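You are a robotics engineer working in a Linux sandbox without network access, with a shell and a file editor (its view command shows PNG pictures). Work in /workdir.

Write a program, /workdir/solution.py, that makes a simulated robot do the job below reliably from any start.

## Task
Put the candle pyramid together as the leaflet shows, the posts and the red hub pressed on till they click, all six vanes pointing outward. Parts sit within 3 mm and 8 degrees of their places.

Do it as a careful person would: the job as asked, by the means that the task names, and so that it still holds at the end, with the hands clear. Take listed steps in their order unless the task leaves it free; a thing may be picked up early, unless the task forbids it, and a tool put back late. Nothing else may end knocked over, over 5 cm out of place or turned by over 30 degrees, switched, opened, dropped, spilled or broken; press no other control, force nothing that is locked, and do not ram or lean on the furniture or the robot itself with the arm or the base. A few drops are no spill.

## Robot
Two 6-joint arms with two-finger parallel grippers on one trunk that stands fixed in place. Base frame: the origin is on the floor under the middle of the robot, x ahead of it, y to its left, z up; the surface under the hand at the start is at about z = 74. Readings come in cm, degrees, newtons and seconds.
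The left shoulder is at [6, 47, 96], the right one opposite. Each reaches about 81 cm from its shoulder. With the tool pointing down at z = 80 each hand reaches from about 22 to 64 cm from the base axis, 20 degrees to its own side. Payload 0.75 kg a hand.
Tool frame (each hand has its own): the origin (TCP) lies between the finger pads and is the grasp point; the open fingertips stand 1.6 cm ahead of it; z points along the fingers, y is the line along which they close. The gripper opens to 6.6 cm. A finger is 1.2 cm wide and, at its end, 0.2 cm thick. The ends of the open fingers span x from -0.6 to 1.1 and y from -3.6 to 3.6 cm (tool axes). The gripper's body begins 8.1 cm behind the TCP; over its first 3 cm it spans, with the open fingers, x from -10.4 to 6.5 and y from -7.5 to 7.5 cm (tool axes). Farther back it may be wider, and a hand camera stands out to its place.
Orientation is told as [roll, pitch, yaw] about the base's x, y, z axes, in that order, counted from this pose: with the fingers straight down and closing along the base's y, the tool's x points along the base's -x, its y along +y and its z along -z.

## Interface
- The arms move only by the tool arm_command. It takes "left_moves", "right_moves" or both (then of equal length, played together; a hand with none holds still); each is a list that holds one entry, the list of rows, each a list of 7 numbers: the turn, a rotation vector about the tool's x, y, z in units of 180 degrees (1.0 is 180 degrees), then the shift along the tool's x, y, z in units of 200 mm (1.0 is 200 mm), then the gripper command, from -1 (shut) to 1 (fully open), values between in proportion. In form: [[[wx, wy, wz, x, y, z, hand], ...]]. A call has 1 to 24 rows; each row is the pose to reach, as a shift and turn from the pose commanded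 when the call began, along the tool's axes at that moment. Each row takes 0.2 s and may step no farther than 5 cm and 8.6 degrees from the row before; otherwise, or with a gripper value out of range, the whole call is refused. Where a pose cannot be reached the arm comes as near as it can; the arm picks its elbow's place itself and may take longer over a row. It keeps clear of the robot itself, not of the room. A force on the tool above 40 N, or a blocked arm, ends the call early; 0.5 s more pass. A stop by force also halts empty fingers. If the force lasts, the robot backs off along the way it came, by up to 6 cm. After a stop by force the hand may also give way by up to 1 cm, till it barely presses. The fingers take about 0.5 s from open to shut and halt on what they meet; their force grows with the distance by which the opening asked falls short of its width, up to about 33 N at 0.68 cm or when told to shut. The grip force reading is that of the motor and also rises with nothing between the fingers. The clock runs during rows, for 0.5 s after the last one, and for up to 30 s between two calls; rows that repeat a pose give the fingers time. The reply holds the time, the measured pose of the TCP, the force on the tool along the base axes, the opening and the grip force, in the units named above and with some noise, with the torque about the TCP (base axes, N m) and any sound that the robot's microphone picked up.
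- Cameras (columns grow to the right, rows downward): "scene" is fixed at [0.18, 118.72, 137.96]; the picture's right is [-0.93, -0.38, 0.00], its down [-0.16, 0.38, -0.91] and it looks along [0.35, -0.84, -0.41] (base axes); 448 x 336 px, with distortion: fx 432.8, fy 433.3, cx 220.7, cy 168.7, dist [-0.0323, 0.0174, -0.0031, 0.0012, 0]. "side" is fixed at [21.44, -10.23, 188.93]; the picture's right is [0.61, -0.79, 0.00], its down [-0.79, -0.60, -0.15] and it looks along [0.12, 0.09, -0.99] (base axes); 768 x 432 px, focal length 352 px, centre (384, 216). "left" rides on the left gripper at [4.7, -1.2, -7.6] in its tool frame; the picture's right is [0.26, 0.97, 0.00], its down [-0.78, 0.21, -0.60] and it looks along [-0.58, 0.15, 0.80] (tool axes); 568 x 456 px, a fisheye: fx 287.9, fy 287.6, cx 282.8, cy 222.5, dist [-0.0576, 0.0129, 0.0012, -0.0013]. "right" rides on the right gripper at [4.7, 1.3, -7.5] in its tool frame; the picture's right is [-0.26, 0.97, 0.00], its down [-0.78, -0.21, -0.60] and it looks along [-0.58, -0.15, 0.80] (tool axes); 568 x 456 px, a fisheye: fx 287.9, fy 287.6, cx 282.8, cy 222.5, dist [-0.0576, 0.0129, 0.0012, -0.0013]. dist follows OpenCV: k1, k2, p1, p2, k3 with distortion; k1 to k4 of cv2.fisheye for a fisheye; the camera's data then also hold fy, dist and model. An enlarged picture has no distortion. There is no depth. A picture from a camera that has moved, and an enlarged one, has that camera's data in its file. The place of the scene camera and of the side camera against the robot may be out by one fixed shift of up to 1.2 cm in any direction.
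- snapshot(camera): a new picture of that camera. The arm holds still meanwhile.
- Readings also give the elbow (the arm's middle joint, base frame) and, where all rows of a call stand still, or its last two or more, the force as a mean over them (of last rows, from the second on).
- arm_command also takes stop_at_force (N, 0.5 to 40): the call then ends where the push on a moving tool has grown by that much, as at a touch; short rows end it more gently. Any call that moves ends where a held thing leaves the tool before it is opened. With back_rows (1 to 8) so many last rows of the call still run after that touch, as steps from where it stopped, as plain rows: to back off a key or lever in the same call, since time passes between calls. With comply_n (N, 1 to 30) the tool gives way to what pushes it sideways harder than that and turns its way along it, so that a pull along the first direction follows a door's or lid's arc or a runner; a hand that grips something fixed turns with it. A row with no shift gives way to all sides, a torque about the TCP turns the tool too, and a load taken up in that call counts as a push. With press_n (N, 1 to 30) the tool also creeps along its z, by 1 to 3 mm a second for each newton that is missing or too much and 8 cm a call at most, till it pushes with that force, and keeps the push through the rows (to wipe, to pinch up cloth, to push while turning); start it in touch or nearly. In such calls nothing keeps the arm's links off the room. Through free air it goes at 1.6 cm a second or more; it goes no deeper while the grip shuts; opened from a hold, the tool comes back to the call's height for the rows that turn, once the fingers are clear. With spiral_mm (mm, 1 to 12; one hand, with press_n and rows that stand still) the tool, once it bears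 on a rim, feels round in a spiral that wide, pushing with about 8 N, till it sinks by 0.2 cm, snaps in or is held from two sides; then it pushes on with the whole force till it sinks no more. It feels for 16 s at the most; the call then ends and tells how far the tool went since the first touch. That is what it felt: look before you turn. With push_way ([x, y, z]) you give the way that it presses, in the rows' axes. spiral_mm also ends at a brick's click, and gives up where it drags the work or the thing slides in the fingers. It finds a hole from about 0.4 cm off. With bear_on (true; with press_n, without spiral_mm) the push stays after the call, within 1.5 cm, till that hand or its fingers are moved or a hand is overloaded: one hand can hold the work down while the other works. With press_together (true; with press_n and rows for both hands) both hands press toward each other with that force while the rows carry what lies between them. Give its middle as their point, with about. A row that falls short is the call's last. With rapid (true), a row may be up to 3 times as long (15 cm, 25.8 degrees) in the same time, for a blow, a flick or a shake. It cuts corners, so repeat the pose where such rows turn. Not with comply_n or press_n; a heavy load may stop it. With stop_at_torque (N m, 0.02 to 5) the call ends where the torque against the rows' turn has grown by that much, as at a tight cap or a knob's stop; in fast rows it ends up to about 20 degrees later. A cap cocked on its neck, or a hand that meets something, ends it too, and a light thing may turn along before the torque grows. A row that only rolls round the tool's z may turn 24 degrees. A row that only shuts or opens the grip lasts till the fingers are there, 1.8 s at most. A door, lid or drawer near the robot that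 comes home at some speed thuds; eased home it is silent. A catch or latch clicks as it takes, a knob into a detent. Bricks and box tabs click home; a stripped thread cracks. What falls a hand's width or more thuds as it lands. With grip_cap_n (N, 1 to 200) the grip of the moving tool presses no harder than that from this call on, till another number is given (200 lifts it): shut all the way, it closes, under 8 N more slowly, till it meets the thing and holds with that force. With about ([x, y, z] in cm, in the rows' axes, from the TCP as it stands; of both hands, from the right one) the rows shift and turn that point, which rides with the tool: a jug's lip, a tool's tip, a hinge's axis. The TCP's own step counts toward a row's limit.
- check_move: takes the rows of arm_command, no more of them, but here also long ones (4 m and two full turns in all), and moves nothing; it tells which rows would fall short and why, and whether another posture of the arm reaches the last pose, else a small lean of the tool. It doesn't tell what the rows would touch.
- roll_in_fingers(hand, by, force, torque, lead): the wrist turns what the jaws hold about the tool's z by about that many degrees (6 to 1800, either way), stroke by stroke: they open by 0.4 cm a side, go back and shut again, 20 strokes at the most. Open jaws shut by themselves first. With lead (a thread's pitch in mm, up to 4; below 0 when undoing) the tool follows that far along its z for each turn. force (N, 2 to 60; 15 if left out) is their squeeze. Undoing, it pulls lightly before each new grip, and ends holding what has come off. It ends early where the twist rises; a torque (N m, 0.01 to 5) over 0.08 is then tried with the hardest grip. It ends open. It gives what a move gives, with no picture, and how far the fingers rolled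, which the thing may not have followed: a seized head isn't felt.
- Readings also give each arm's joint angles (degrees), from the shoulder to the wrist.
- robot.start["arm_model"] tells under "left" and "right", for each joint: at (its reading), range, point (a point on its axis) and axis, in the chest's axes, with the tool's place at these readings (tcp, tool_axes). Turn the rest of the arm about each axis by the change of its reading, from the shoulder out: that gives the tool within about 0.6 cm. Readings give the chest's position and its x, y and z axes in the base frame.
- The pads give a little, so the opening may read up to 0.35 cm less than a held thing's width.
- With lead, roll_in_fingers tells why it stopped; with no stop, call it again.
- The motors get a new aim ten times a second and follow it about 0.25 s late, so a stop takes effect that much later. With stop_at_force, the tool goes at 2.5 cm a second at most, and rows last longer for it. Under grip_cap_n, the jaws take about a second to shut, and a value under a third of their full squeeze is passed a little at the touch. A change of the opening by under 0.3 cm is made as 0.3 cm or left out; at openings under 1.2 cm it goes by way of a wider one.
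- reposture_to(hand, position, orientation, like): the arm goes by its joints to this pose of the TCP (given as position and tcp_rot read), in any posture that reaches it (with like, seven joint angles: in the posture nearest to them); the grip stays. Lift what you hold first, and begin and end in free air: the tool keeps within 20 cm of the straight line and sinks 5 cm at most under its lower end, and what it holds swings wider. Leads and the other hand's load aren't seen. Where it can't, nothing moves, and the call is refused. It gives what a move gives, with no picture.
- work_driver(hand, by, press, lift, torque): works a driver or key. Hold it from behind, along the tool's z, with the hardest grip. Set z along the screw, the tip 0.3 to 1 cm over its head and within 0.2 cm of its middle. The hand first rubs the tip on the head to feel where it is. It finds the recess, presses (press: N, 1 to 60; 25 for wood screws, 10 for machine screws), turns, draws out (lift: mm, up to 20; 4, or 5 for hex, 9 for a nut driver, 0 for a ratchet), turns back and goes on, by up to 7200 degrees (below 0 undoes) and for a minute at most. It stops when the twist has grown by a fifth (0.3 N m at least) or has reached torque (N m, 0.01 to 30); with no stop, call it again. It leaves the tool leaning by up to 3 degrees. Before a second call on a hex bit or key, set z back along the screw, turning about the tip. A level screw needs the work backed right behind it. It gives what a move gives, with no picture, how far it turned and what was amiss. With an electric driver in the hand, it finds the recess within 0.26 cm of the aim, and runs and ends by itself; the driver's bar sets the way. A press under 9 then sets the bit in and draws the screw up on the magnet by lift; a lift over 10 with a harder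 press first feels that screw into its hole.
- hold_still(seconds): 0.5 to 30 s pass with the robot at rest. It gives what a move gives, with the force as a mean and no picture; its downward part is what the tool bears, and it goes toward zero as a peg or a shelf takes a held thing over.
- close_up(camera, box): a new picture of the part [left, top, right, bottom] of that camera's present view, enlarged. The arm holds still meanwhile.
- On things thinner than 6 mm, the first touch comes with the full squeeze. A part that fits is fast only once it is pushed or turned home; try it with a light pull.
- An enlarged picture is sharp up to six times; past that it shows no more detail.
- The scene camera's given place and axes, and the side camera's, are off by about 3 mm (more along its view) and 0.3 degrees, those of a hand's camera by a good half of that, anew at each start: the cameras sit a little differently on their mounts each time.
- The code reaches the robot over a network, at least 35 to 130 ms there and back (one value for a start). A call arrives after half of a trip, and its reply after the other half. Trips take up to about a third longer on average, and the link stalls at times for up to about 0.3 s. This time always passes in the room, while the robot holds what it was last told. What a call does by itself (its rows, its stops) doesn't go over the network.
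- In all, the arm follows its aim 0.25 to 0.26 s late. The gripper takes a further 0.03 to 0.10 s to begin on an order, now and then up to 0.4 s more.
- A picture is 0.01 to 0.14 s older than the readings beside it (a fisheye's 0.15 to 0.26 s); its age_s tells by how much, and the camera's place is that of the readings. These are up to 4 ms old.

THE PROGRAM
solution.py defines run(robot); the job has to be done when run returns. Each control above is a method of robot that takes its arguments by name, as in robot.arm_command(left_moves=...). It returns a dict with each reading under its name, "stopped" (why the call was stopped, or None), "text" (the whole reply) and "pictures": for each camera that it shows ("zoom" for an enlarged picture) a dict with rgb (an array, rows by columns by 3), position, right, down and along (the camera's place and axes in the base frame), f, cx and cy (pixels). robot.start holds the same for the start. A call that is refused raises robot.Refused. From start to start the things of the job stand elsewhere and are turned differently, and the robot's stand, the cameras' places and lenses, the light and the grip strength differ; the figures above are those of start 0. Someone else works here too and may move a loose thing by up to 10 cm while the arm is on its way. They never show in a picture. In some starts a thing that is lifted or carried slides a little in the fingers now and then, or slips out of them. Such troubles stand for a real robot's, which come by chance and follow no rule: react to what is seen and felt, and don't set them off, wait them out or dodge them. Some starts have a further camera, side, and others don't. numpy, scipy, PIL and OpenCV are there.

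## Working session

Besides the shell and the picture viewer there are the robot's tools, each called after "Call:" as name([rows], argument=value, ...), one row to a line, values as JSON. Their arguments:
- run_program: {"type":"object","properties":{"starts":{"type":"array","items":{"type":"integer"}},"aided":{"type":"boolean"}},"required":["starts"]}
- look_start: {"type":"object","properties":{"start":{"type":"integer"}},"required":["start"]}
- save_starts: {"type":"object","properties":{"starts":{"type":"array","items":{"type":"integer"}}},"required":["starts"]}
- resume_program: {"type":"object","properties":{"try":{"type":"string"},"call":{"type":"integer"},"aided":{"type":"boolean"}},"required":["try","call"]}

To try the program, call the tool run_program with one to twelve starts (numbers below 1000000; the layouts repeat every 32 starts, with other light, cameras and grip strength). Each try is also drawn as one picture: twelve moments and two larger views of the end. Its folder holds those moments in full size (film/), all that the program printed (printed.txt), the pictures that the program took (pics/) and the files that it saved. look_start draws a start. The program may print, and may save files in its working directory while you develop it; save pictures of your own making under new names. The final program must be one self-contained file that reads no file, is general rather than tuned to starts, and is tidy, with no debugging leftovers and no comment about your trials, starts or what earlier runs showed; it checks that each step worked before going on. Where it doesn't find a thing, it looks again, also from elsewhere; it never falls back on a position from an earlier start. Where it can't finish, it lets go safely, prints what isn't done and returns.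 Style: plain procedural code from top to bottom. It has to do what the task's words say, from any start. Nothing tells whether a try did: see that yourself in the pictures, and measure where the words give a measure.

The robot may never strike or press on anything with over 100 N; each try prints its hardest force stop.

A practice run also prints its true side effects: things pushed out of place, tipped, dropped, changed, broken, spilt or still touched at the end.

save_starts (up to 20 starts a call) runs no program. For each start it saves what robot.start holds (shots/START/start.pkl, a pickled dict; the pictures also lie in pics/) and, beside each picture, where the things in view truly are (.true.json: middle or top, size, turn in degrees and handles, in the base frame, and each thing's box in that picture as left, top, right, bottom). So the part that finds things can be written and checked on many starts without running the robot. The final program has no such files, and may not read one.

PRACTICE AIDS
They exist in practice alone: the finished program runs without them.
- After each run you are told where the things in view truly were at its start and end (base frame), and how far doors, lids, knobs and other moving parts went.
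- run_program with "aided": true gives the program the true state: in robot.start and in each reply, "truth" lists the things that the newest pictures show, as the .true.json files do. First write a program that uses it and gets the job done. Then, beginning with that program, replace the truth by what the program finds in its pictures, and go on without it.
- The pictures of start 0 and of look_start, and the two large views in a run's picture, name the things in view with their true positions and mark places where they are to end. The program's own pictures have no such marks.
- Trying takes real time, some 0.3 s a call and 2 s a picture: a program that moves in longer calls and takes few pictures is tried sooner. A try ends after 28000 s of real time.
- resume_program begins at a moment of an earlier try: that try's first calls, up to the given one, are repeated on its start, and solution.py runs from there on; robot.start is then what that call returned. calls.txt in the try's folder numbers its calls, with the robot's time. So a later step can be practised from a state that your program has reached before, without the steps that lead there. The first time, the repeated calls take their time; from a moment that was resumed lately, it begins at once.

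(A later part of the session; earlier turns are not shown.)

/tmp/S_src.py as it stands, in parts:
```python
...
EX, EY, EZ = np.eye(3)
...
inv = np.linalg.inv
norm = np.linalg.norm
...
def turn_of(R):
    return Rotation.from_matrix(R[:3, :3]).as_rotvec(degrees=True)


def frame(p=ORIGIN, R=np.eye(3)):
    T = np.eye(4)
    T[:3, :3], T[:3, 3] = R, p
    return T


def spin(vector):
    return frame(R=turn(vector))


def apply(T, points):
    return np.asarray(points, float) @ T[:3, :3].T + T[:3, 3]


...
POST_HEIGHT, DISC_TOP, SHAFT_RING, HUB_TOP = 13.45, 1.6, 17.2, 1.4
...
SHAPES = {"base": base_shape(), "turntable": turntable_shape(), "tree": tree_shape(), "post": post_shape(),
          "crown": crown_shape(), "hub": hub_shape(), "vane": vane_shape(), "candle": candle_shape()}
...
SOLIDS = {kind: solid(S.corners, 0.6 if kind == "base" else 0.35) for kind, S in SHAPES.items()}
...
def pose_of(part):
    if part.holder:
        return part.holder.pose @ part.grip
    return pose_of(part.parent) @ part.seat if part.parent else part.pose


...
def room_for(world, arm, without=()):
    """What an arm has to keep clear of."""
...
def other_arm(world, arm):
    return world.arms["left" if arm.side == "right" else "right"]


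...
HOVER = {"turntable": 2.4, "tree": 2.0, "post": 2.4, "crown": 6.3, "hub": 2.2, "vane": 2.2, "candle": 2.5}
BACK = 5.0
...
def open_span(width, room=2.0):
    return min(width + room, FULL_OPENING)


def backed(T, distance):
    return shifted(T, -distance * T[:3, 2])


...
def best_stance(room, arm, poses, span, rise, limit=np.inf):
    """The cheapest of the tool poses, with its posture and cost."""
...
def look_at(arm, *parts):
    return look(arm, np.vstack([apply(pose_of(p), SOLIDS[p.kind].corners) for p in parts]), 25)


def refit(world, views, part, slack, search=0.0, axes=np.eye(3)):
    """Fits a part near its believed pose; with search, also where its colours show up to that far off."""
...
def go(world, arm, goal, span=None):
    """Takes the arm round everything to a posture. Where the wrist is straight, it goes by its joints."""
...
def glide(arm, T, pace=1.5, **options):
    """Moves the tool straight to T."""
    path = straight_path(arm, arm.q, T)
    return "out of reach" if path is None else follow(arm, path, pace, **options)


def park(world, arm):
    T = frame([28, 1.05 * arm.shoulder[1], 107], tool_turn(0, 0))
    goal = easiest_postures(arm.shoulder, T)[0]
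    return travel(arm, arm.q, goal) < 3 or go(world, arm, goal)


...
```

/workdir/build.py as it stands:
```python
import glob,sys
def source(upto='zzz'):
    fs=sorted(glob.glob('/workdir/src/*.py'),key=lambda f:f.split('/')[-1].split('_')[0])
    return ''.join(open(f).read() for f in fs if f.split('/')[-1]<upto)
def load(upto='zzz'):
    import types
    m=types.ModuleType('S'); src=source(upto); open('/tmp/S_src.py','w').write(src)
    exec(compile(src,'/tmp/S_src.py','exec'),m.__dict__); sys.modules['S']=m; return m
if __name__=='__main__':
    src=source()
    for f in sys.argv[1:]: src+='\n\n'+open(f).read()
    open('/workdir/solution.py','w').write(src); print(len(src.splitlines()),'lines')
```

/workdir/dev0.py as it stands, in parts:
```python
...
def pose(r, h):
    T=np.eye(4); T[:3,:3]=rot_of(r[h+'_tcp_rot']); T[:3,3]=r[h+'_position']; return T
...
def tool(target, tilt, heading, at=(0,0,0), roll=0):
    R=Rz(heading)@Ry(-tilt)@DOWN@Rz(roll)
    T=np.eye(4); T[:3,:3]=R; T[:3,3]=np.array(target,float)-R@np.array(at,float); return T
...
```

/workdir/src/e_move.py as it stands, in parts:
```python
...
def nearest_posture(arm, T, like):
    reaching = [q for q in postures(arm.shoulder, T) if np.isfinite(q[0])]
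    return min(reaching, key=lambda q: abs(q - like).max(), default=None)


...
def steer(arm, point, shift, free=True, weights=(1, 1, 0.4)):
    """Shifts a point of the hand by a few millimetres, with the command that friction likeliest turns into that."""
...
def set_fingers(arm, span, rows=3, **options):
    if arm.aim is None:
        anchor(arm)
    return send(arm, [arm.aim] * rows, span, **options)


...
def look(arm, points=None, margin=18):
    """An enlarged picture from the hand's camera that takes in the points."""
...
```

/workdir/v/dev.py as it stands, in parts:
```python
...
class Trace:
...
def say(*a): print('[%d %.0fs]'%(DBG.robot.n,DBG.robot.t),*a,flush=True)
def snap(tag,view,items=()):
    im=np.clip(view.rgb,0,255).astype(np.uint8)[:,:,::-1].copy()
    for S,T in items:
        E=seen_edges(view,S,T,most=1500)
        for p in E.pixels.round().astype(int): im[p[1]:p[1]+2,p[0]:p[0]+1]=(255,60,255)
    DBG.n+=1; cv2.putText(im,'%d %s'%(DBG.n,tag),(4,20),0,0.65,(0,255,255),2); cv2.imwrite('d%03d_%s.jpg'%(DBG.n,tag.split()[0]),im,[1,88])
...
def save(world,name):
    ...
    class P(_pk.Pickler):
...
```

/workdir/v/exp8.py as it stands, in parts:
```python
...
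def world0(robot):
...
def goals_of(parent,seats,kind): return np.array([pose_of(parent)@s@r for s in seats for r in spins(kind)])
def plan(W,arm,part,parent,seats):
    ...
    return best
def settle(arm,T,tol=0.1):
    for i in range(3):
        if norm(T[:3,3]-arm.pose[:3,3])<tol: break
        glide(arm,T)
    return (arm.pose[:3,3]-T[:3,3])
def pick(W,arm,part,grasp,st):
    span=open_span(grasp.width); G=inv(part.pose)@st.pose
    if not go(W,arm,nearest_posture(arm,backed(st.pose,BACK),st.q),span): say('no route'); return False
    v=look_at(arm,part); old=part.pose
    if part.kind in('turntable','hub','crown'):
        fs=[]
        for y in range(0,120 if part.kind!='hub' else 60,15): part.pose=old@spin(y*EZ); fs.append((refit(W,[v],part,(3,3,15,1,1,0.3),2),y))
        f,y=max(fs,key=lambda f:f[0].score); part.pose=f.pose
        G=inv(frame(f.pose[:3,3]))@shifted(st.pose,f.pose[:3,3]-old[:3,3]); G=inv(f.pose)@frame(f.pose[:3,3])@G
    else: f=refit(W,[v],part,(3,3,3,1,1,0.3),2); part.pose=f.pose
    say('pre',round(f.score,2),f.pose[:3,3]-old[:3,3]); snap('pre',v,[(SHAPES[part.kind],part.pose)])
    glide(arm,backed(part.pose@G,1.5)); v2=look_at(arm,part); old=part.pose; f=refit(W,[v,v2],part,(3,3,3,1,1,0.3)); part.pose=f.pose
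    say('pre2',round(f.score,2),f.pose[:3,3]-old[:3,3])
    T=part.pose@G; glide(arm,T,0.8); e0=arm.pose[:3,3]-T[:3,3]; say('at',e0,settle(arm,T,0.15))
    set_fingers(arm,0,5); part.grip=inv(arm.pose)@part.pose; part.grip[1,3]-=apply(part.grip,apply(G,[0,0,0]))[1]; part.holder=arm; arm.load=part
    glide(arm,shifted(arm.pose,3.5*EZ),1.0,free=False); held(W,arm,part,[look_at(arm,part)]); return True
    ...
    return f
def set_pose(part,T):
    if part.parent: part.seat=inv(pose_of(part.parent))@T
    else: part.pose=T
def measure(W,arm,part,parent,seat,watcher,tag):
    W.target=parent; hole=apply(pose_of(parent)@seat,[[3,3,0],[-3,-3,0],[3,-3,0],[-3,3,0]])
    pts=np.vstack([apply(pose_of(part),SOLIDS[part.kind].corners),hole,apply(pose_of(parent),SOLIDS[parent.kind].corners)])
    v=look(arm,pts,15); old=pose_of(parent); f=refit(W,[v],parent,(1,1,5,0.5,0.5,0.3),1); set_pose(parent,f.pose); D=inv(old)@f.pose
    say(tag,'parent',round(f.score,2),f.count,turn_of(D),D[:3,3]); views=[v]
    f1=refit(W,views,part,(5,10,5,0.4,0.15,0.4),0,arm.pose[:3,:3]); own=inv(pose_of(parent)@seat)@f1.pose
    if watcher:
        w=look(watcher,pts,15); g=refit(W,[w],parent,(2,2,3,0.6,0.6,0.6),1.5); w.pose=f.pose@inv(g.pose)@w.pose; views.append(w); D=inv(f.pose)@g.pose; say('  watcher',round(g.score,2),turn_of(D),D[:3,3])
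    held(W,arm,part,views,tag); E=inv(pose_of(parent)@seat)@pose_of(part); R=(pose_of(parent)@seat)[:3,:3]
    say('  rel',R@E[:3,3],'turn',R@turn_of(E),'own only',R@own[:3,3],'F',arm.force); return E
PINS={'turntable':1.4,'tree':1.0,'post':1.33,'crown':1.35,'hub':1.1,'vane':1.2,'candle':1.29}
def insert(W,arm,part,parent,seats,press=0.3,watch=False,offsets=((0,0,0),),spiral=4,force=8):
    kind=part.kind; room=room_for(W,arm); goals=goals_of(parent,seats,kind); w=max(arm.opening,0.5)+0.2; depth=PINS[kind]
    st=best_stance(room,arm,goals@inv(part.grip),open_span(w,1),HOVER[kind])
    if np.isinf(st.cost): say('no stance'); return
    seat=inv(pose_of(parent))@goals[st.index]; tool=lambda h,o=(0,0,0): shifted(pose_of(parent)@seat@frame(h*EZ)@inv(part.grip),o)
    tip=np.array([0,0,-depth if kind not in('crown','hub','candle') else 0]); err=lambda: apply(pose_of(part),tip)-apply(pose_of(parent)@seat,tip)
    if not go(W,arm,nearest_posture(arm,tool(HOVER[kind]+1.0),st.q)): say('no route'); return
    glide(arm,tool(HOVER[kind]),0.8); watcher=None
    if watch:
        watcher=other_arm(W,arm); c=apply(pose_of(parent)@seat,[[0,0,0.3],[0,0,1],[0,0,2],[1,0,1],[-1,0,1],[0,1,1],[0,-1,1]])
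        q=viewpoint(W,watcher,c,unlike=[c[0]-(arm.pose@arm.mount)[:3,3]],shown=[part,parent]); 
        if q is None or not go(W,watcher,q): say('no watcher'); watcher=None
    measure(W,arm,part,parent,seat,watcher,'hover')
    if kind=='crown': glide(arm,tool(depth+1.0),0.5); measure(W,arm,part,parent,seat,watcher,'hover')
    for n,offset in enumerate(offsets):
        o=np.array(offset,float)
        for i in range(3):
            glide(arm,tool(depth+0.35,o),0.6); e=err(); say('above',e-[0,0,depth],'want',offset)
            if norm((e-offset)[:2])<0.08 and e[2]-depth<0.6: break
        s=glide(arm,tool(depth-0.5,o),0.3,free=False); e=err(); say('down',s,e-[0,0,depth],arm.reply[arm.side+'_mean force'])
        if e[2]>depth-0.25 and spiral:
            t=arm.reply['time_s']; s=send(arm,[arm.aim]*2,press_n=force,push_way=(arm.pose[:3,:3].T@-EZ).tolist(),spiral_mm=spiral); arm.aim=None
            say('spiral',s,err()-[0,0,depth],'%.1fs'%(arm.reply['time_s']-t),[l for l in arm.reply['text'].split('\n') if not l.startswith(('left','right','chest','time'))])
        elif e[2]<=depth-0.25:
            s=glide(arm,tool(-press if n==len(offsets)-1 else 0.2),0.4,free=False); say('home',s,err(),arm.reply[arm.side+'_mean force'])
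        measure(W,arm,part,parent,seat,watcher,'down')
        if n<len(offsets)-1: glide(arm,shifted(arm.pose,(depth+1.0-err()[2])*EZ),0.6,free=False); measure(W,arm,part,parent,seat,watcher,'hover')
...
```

View /workdir/v/a.png

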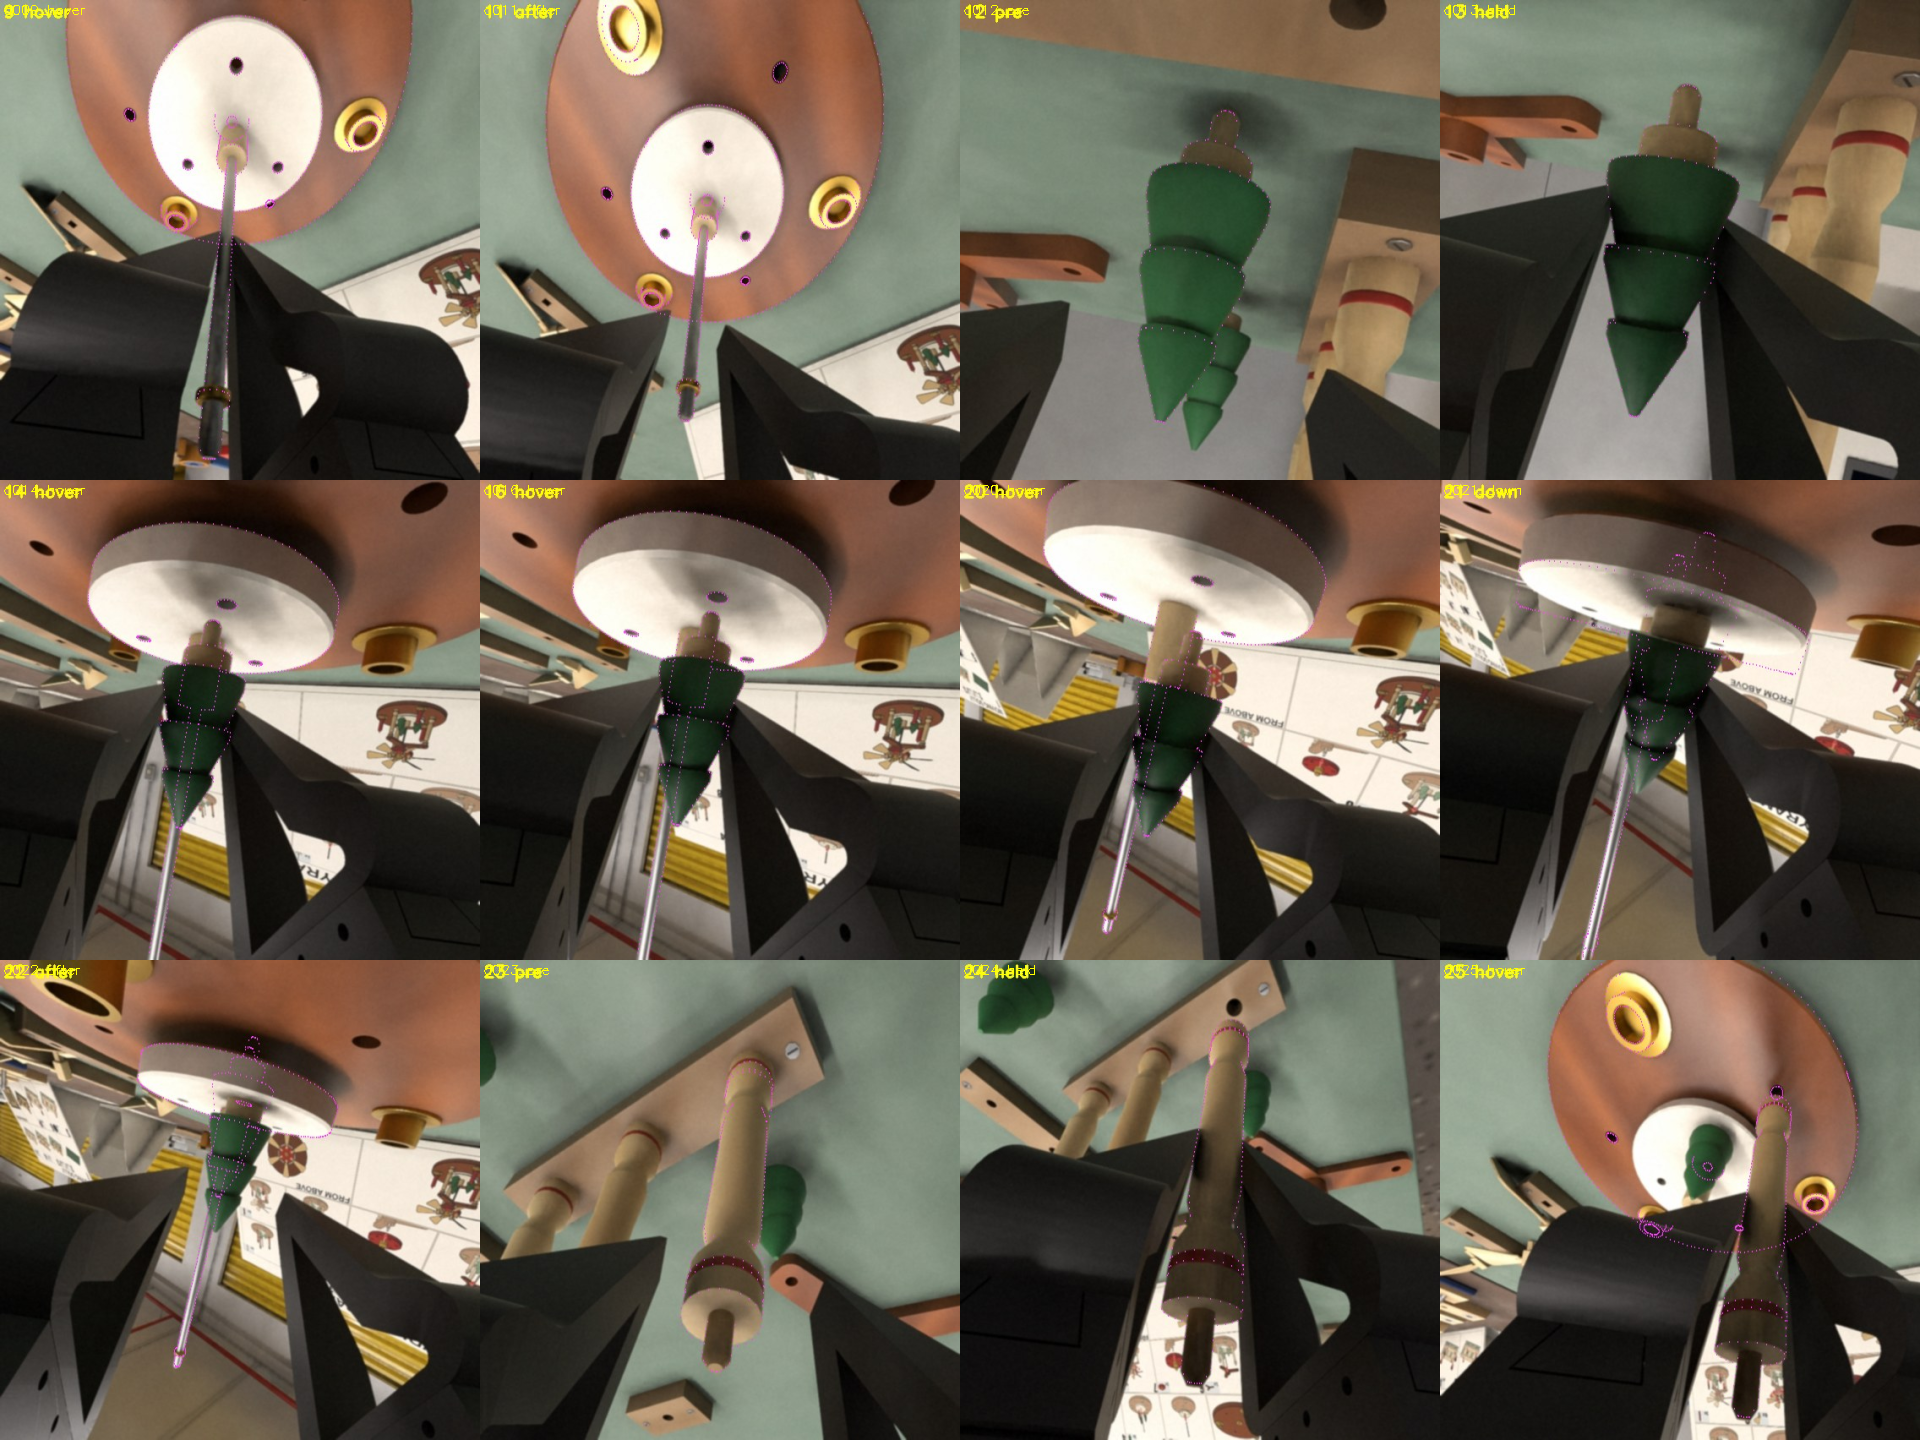

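```bash
cd /workdir && python3 - <<'E'
s=open('v/exp8.py').read()
a=s.index('def settle('); b=s.index('def pick(')
s=s[:a]+'''def settle(arm,T,tol=0.1):
    for i in range(3):
        if norm(T[:3,3]-arm.pose[:3,3])<tol: break
        steer(arm,arm.pose[:3,3],T[:3,3]-arm.pose[:3,3],weights=(1,1,1))
    return (arm.pose[:3,3]-T[:3,3])
'''+s[b:]
a=s.index('def set_pose(');
s=s[:a]+'''def set_pose(part,T):
    if part.parent: part.seat=inv(pose_of(part.parent))@T
    else: part.pose=T
def measure(W,arm,part,parent,seat,tag,loaded=False):
    W.target=parent; pts=np.vstack([apply(pose_of(part),SOLIDS[part.kind].corners),apply(pose_of(parent),SOLIDS[parent.kind].corners)])
    v=look(arm,pts,15); old=pose_of(parent); f=refit(W,[v],parent,(3,3,8,1,1,1) if loaded else (1,1,8,0.5,0.5,0.3),1.5); D=inv(old)@f.pose
    g=refit(W,[v],part,(5,10,5,0.4,0.15,0.4),0,arm.pose[:3,:3]); S=inv(arm.pose)@g.pose@inv(part.grip); part.grip=inv(arm.pose)@g.pose
    if not loaded and parent.kind in('turntable','hub'): parent.seat=parent.seat@spin(turn_of(D)[2]*EZ)
    goal=f.pose@seat; E=inv(goal)@g.pose; R=goal[:3,:3]; snap(tag,v,[(SHAPES[part.kind],g.pose),(SHAPES[parent.kind],f.pose)])
    say(tag,'parent %.2f'%f.score,turn_of(D),D[:3,3],'| part %.2f'%g.score,turn_of(S),S[:3,3],'| REL',R@E[:3,3],R@turn_of(E),'open',arm.opening); return goal
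PINS={'turntable':1.4,'tree':1.0,'post':1.33,'crown':1.35,'hub':1.1,'vane':1.2,'candle':1.29}
def insert(W,arm,part,parent,seats,press=(0.2,),tries=5):
    kind=part.kind; room=room_for(W,arm); goals=goals_of(parent,seats,kind); w=max(arm.opening,0.5)+0.2; depth=PINS[kind]
    st=best_stance(room,arm,goals@inv(part.grip),open_span(w,1),HOVER[kind])
    if np.isinf(st.cost): say('no stance'); return
    seat=inv(pose_of(parent))@goals[st.index]; goal=goals[st.index]; tool=lambda h: goal@frame(h*EZ)@inv(part.grip)
    tip=np.array([0,0,-depth if kind not in('crown','hub','candle') else 0]); err=lambda: apply(pose_of(part),tip)-apply(goal,tip)
    def step(h,free=True):
        steer(arm,apply(pose_of(part),tip),h*EZ-err(),free); return '(%2.0f %2.0f|%3.0f)'%tuple(100*(err()-depth*EZ))
    if not go(W,arm,nearest_posture(arm,tool(HOVER[kind]+1.5),st.q)): say('no route'); return
    goal=measure(W,arm,part,parent,seat,'high'); glide(arm,tool(HOVER[kind]),0.8); goal=measure(W,arm,part,parent,seat,'hover')
    if kind=='crown':
        say(*[step(h) for h in (5.7,5.2,4.7,4.2,3.7,3.2,2.7,2.3)]); goal=measure(W,arm,part,parent,seat,'hover')
    for n in range(tries):
        out=[step(depth+0.6),step(depth+0.3)]
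        for i in range(3):
            if norm(err()[:2])<0.09 and err()[2]<depth+0.45: break
            out.append(step(depth+0.2))
        out+=[step(depth-0.1,False),step(depth-0.5,False)]; say(*out,arm.reply[arm.side+'_mean force'])
        free=goal; goal=measure(W,arm,part,parent,seat,'in',True); e=err(); goal=free
        if e[2]<depth-0.2: break
        glide(arm,tool(depth+1.2),0.6,free=False); goal=measure(W,arm,part,parent,seat,'hover')
    for p in press:
        s=glide(arm,tool(-p),0.3,free=False); say('press',p,s,err(),arm.reply[arm.side+'_mean force']); measure(W,arm,part,parent,seat,'pressed',True)
        if 'click' in arm.reply['text']: break
    if p>0.3: glide(arm,tool(0),0.5,free=False)
    part.parent,part.seat,part.holder,arm.load=parent,seat,None,None
    set_fingers(arm,open_span(w,1.2),4); glide(arm,backed(arm.pose,BACK),1.0)
    v=look_at(arm,part,parent); g=refit(W,[v],parent,(2,2,5,0.6,0.6,0.6),1.5); v.pose=pose_of(parent)@inv(g.pose)@v.pose; f=refit(W,[v],part,(3,3,5,.3,.3,.5),1); E=inv(pose_of(part))@f.pose
    say('after',round(f.score,2),E[:3,3],turn_of(E)); snap('after',v,[(SHAPES[kind],f.pose),(SHAPES[parent.kind],pose_of(parent))])
def job(W,arm,part,parent,seats,**k):
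    park(W,other_arm(W,arm)); p=plan(W,arm,part,parent,seats)
    if np.isfinite(p.cost) and pick(W,arm,part,p.grasp,p.a): insert(W,arm,part,parent,seats,**k)
def ring(r,z,n,first=0): return [spin((first+360*k/n)*EZ)@frame([r,0,z]) for k in range(n)]
'''
open('v/exp8.py','w').write(s)
E
cat > v/run8.py <<'E'
def run(robot):
    W=world0(robot); L,R=W.arms.values(); P=W.parts; base,tt=P[:2]
    job(W,L,tt,base,[frame(0.4*EZ)]); save(W,'c1')
    s=ring(3.3,DISC_TOP,3); s.sort(key=lambda x:-norm(apply(pose_of(tt),x[:3,3])-L.shoulder))
    for k,t in enumerate((P[4],P[3],P[2])): job(W,L,t,tt,[s[k]])
    save(W,'c2')
    s=ring(7.2,0,3)
    for k,t in zip((2,0,1),P[5:8]): job(W,L,t,base,[s[k]],press=(0.3,0.8,1.3,1.8,2.4))
    save(W,'c3')
    job(W,L,P[8],base,[frame(POST_HEIGHT*EZ)]); save(W,'c4')
    job(W,R,P[9],tt,[frame(SHAFT_RING*EZ)],press=(0.3,0.8,1.3,1.8,2.4)); save(W,'c5')
E
python3 build.py v/dev.py v/exp8.py v/run8.py
```

```text
1338 lines
```

Call:
run_program(starts=[0])

```text
start 0: the program ran to its end; ended at 400 s after 268 calls; force stops 0; side effects: none; picture: runs/022_start0/film.png
truly, at the start (base frame, cm): pyramid base middle [46.3, 4.2, 75.9], turned -7.0 degrees; turntable middle [55.0, 23.2, 84.2], turned -90.0 degrees; fir tree middle [29.5, 32.2, 77.4], turned 118.0 degrees; candle middle [33.5, -26.3, 77.7], turned -90.0 degrees; fir tree middle [40.9, 40.5, 77.4], turned -98.0 degrees; candle middle [33.5, -31.8, 77.7], turned -90.0 degrees; fir tree middle [40.3, 27.7, 77.4], turned 133.0 degrees; candle middle [33.5, -37.3, 77.7], turned -90.0 degrees; three-armed crown middle [55.0, 39.9, 75.3], turned -38.0 degrees; vane middle [49.1, -29.4, 75.4], turned -108.0 degrees; vane middle [44.6, -16.3, 75.1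], turned 153.0 degrees; vane middle [49.0, -40.6, 75.1], turned -92.0 degrees; vane middle [37.3, -45.5, 75.1], turned -57.0 degrees; vane middle [65.6, -26.7, 75.1], turned -35.0 degrees; vane middle [69.6, -38.9, 75.1], turned -92.0 degrees; post middle [36.0, 41.7, 82.4], turned -90.0 degrees
truly, at the end (base frame, cm): pyramid base middle [46.3, 4.2, 75.9], turned -7.0 degrees; turntable middle [46.4, 4.2, 85.2], turned -105.0 degrees; fir tree middle [44.0, 6.6, 80.8], turned 32.0 degrees; candle middle [33.5, -26.3, 77.7], turned -90.0 degrees; fir tree middle [48.7, 47.5, 75.2], turned -32.0 degrees; candle middle [33.5, -31.8, 77.7], turned -90.0 degrees; fir tree middle [45.5, 1.0, 80.8], turned 50.0 degrees; candle middle [33.5, -37.3, 77.7], turned -90.0 degrees; three-armed crown middle [45.4, 2.8, 91.2], turned -127.0 degrees; vane middle [49.1, -29.4, 75.4], turned -108.0 degrees; vane middle [44.6, -16.3, 75.1], turned 153.0 degrees; vane middle [49.0, -40.6, 75.1], turned -92.0 degrees; vane middle [37.3, -45.5, 75.1], turned -57.0 degrees; vane middle [65.6, -26.7, 75.1], turned -35.0 degrees; vane middle [69.6, -38.9, 75.1], turned -92.0 degrees; post middle [42.0, -1.6, 83.3], turned -70.0 degrees
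2.08
[229 339s] press 0.2 None [ 0.02 -0.08  0.23] [-7.7, 8.58, 0.96]
[230 339s] pressed parent 0.73 [-0.12  0.15 -0.19] [-0.09  0.03  0.03] | part 0.74 [-0.07 -0.04 -0.03] [ 0.02 -0.01  0.03] | REL [ 0.03 -0.09  0.21] [-0.3  -0.17  0.23] open 2.08
[233 343s] after 0.75 [-0.03 -0.12  0.09] [0.49 0.17 0.12]
[233 343s] saved c4
[234 348s] plan hub 0.80+0.16+0.42 z [-0.   -0.71 -0.71] [ 0.67  0.21 -0.71] G [0.71 0.   2.92] 0.1s
[236 353s] pre 0.8 [-0.08 -0.05 -0.11]
[238 355s] pre2 0.83 [ 0.   -0.    0.01]
[239 356s] at [0.1  0.08 0.07] [0.1  0.08 0.07]
[242 360s] held open 2.05 score 0.84 153 turn [0.37 0.03 0.33] shift [ 0.02 -0.   -0.05]
[245 370s] high parent 0.00 [0. 0. 0.] [0. 0. 0.] | part 0.76 [ 0.   -0.13 -0.  ] [-0.06  0.01 -0.06] | REL [0.09 0.02 3.84] [-0.18  0.05  0.04] open 2.05
[247 372s] hover parent 0.00 [0. 0. 0.] [0. 0. 0.] | part 0.77 [-0.03  0.03  0.01] [-0.02  0.02 -0.03] | REL [-0.01 -0.18  2.03] [-0.3   0.02 -0.06] open 2.05
[253 379s] (15 -16| 73) (-11  5| 57) (-9  7| 12) (-7  5| 14) (-7  7| 15) (-3 -13|-72) [3.2, 2.96, 1.66]
[254 379s] in parent 0.00 [0. 0. 0.] [0. 0. 0.] | part 0.79 [-0.04  0.01 -0.04] [-0.01 -0.05  0.04] | REL [-0.07 -0.1   0.34] [-0.58  0.28 -0.66] open 2.05
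[255 381s] press 0.3 None [-0.    0.13  0.16] [0.34, 0.43, 4.81]
[256 381s] pressed parent 0.00 [0. 0. 0.] [0. 0. 0.] | part 0.78 [ 0.03 -0.12 -0.03] [ 0.03  0.03 -0.01] | REL [0.03 0.13 0.19] [ 0.63 -0.1  -0.25] open 2.05
[257 383s] press 0.8 None [0.15 0.29 0.15] [1.76, 2.2, 8.26]
[258 383s] pressed parent 0.00 [0. 0. 0.] [0. 0. 0.] | part 0.79 [ 0.1  -1.88  0.02] [ 0.03 -0.03 -0.03] | REL [0.09 0.2  0.17] [-0.44  0.13 -0.4 ] open 2.05
[259 385s] press 1.3 None [0.27 0.49 0.17] [3.37, 3.97, 10.69]
[260 385s] pressed parent 0.12 [0.05 0.   0.  ] [ 0.    0.17 -0.01] | part 0.80 [ 0.07 -3.19  0.14] [ 0.06  0.   -0.  ] | REL [0.28 0.22 0.18] [-1.16  0.43 -0.57] open 2.05
   [261] arm_command STOP=None ['heard: pop']
[261 389s] press 1.8 None [0.3  0.6  0.15] [1.71, 2.82, 11.97]
[262 389s] pressed parent 1.00 [ 0.   -0.01 -0.  ] [ 0.04  0.01 -0.01] | part 0.80 [-0.06 -3.99  0.42] [0.08 0.01 0.  ] | REL [0.23 0.43 0.17] [-1.46  0.35 -1.32] open 2.05
[263 392s] press 2.4 None [0.29 0.58 0.14] [2.51, 3.79, 14.5]
[264 392s] pressed parent 1.00 [ 0.01 -0.03 -0.  ] [ 0.04  0.01 -0.03] | part 0.75 [-0.45 -3.95  0.6 ] [ 0.07 -0.02 -0.03] | REL [0.19 0.39 0.18] [-1.28  0.24 -1.6 ] open 2.05
[268 400s] after 0.81 [-0.15 -0.11  0.28] [ 0.79 -0.46 -0.32]
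[268 400s] saved c5
```

```bash
cd /workdir && grep -v ' pre\| at \| high' runs/022_start0/printed.txt | cut -c1-230
```

```text
[2 5s] plan turntable 0.00+0.00+0.00 z [ 0.22 -0.13 -0.97] [ 0.16 -0.2  -0.97] G [-0.1   0.   13.53] 0.1s
[12 18s] held open 0.37 score 0.86 309 turn [-0.1  -0.23 -0.52] shift [-0.04 -0.09  0.01]
[16 22s] hover parent 0.81 [ 0.03  0.06 -0.01] [-0.03  0.03  0.02] | part 0.86 [ 0.03  0.05 -0.06] [ 0.02  0.04 -0.02] | REL [0.39 0.03 2.27] [-0.07  0.06  0.48] open 0.37
[20 28s] ( 3  8| 40) ( 6  6| 39) ( 2  8|-29) (-1  7|-49) [8.49, -8.9, -0.61]
[21 28s] in parent 0.82 [ 0.17 -0.02  0.08] [-0.01  0.02  0.03] | part 0.86 [ 0.03 -0.09 -0.16] [-0.03 -0.    0.02] | REL [0.   0.03 0.9 ] [-0.11  0.14  1.07] open 0.37
[26 36s] after 0.84 [-0.02  0.02 -0.04] [-0.06 -0.26  0.55]
[26 36s] saved c1
[26 36s] plan tree 1.00+0.51+0.80 z [ 0.    0.71 -0.71] [ 0.7   0.1  -0.71] G [0.42 0.   4.67] 1.2s
[34 50s] held open 1.61 score 0.63 110 turn [ 0.41 -0.24 -0.41] shift [ 0.05  0.03 -0.08]
[38 57s] hover parent 0.85 [ 0.18 -0.09 -0.1 ] [0.   0.08 0.06] | part 0.53 [-0.13 -0.28  0.12] [ 0.03  0.   -0.01] | REL [-0.06  0.24  1.52] [0.37 0.18 0.38] open 1.61
[42 62s] ( 1  9| 53) ( 2  1| 26) ( 3  8|-17) ( 1  4|-57) [-4.34, 8.32, 1.62]
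[43 62s] in parent 0.83 [ 0.2   0.02 -1.61] [0.02 0.06 0.06] | part 0.51 [-0.16 -1.72  0.15] [ 0.06 -0.01 -0.04] | REL [0.17 0.06 0.43] [ 0.86 -1.41  2.4 ] open 1.61
[48 69s] after 0.63 [-0.13 -0.13 -0.16] [-0.01 -0.08  0.  ]
[48 69s] plan tree 1.00+0.50+0.38 z [-0.41 -0.41 -0.82] [-0.06 -0.57 -0.82] G [0.32 0.   4.73] 1.0s
[57 86s] held open 0.0 score 0.14 61 turn [ 0.83 -2.87 -0.55] shift [-0.78 -0.56 -0.27]
[61 92s] hover parent 0.76 [-0.14 -0.13 -0.1 ] [-0.01 -0.04  0.05] | part 0.03 [-0.01 -0.06  0.01] [ 0.  0. -0.] | REL [0.13 0.41 1.89] [0.2  0.2  0.44] open 0.0
[65 97s] (11 -3| 78) (-3  5| 15) ( 0  3|-13) ( 4 -2|-61) [-8.56, 5.53, 1.36]
[66 97s] in parent 0.76 [-0.19 -0.06 -0.14] [-0.02 -0.03  0.01] | part 0.03 [ 0.05 -0.02 -0.03] [-0.02 -0.   -0.01] | REL [ 0.04 -0.03  0.45] [0.28 0.3  0.47] open 0.0
[71 104s] after 0.03 [ 0.    0.01 -0.02] [ 0.04 -0.02  0.  ]
[71 104s] plan tree 1.00+0.46+0.05 z [ 0.3   0.3  -0.91] [ 0.31 -0.28 -0.91] G [0.21 0.   4.78] 0.9s
[80 120s] held open 1.55 score 0.49 93 turn [-1.7   0.49  0.82] shift [-0.04 -0.09  0.34]
[84 126s] hover parent 0.71 [ 0.01 -0.09  0.12] [-0.02 -0.04  0.05] | part 0.52 [ 0.13  0.29 -0.08] [-0.03 -0.    0.03] | REL [ 0.3  -0.43  1.99] [ 0.36  0.78 -0.18] open 1.55
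[91 134s] (-10  1| 46) (-10 -2| 43) (-11 -2| 44) ( 5 -20| 50) (11 -12| 47) ( 1  4|  1) (-2  9|-66) [-2.54, 2.26, 1.58]
[92 134s] in parent 0.69 [ 0.02 -0.09 -0.  ] [-0.03  0.02  0.03] | part 0.37 [ 0.06 -1.68 -0.03] [ 0.13  0.04 -0.06] | REL [0.04 0.06 0.38] [-1.48 -1.07 -0.36] open 1.52
[97 141s] after 0.51 [-0.25 -0.03 -0.59] [ 0.82 -0.96  0.  ]
[97 141s] saved c2
[97 141s] plan post 0.00+0.27+0.07 z [ 0.3  -0.3  -0.91] [ 0.39 -0.16 -0.91] G [-0.09  0.    9.34] 0.2s
[105 156s] held open 1.33 score 0.63 149 turn [-0.27  2.58  0.14] shift [-0.01 -0.1   0.03]
[110 165s] hover parent 0.73 [-0.05  0.22 -0.01] [ 0.03 -0.01  0.04] | part 0.66 [ 0.36  1.74 -0.2 ] [-0.03  0.02  0.11] | REL [-0.34 -0.21  2.45] [ 0.37  1.65 -0.15] open 1.33
[114 170s] (-2 -3| 81) (-4 -3| 35) (-0 -12| 12) (-0 -14|-29) [-1.92, 2.96, 1.79]
[115 170s] in parent 0.70 [-0.14  0.31  0.12] [ 0.01 -0.01  0.06] | part 0.65 [-0.17 -1.05  0.09] [ 0.11 -0.01 -0.16] | REL [ 0.06 -0.13  1.1 ] [ 0.41  0.72 -0.68] open 1.33
   [122] arm_command STOP=None ['heard: snap']
[129 189s] after 0.67 [-0.02 -0.04  0.02] [ 0.38  0.67 -0.  ]
[129 189s] plan post 0.00+0.11+0.51 z [ 0.71 -0.41 -0.57] [ 0.11 -0.81 -0.57] G [-0.06  0.    9.38] 0.2s
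[140 212s] held open 1.18 score 0.62 114 turn [-0.22  0.88  0.31] shift [-0.11 -0.07  0.01]
[147 224s] hover parent 0.84 [-0.06 -0.31  0.16] [-0.02  0.11 -0.  ] | part 0.56 [ 0.11  0.69 -0.17] [-0.03  0.01  0.04] | REL [-0.02 -0.    2.49] [ 0.63  0.21 -0.31] open 1.18
[153 231s] (-0  9| 57) ( 2 10| 37) (10  2| 29) ( 8  3| 25) ( 1  9| -9) ( 2 -1|-46) [-0.26, -0.15, 2.64]
[154 231s] in parent 0.85 [ 0.02 -0.2  -0.03] [ 0.01  0.03 -0.03] | part 0.58 [ 0.11  1.18 -0.18] [-0.02  0.    0.06] | REL [-0.04  0.2   0.89] [1.65 0.64 0.1 ] open 1.15
   [163] arm_command STOP=None ['heard: snap']
[168 249s] after 0.59 [-0.06  0.03  0.03] [-0.   -0.46 -0.  ]
[168 249s] plan post 0.00+0.00+0.00 z [ 0.  0. -1.] [ 0.  0. -1.] G [-0.1  0.   9.3] 0.1s
[177 267s] held open 1.36 score 0.59 165 turn [ 0.04 -0.79  0.  ] shift [ 0.13 -0.11 -0.08]
[181 272s] hover parent 0.75 [-0.44  0.25  0.01] [-0.12  0.   -0.09] | part 0.59 [0.12 0.04 0.  ] [0.01 0.   0.01] | REL [0.22 0.23 2.41] [ 0.65 -0.06 -0.11] open 1.36
[185 277s] (12 -10| 82) (-0  2| 32) ( 2 -1|-30) ( 1  0|-30) [-4.07, 3.68, -0.7]
[186 277s] in parent 0.78 [-0.44  0.58  0.05] [-0.1   0.02 -0.09] | part 0.57 [-0.04 -0.05  0.  ] [-0.02  0.01 -0.  ] | REL [ 0.04 -0.03  1.  ] [0.35 0.   0.02] open 1.36
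[200 298s] after 0.57 [0.05 0.01 0.13] [ 0.24  0.47 -0.  ]
[200 298s] saved c3
[200 298s] plan crown 0.00+0.64+0.08 z [ 0.  0. -1.] [ 0.  0. -1.] G [4.9  0.   1.85] 0.2s
[210 314s] held open 2.08 score 0.82 185 turn [ 0.44 -0.71 -0.07] shift [ 0.   -0.05 -0.08]
[214 321s] hover parent 0.60 [-0.84 -0.2  -0.29] [-0.04 -0.05 -0.04] | part 0.74 [ 0.03  0.03 -0.05] [-0.   -0.   -0.02] | REL [0.21 0.19 6.03] [0.37 0.51 0.22] open 2.08
[222 331s] (14  3|447) (-4  6|388) (-0  2|334) (-6  6|264) ( 1  1|239) (-3  2|173) (-2  2|131) (-3  3| 84)
[223 331s] hover parent 0.71 [-0.11  0.22 -0.2 ] [-0.08 -0.    0.03] | part 0.73 [-0.09 -0.03 -0.07] [-0.03 -0.02  0.04] | REL [-0.07  0.13  2.08] [-0.62 -0.11  0.15] open 2.08
[227 336s] ( 6  2| 71) (-2  7| 19) (-9  4|-28) (-1 -1|-39) [4.9, -4.83, 1.45]
[228 336s] in parent 0.72 [-0.15  0.16 -0.18] [-0.09  0.03  0.05] | part 0.81 [0.05 0.06 0.05] [ 0.    0.01 -0.02] | REL [ 0.01 -0.04  0.96] [-1.01 -0.4   0.3 ] open 2.08
[233 343s] after 0.75 [-0.03 -0.12  0.09] [0.49 0.17 0.12]
[233 343s] saved c4
[234 348s] plan hub 0.80+0.16+0.42 z [-0.   -0.71 -0.71] [ 0.67  0.21 -0.71] G [0.71 0.   2.92] 0.1s
[242 360s] held open 2.05 score 0.84 153 turn [0.37 0.03 0.33] shift [ 0.02 -0.   -0.05]
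[247 372s] hover parent 0.00 [0. 0. 0.] [0. 0. 0.] | part 0.77 [-0.03  0.03  0.01] [-0.02  0.02 -0.03] | REL [-0.01 -0.18  2.03] [-0.3   0.02 -0.06] open 2.05
[253 379s] (15 -16| 73) (-11  5| 57) (-9  7| 12) (-7  5| 14) (-7  7| 15) (-3 -13|-72) [3.2, 2.96, 1.66]
[254 379s] in parent 0.00 [0. 0. 0.] [0. 0. 0.] | part 0.79 [-0.04  0.01 -0.04] [-0.01 -0.05  0.04] | REL [-0.07 -0.1   0.34] [-0.58  0.28 -0.66] open 2.05
   [261] arm_command STOP=None ['heard: pop']
[268 400s] after 0.81 [-0.15 -0.11  0.28] [ 0.79 -0.46 -0.32]
[268 400s] saved c5
```

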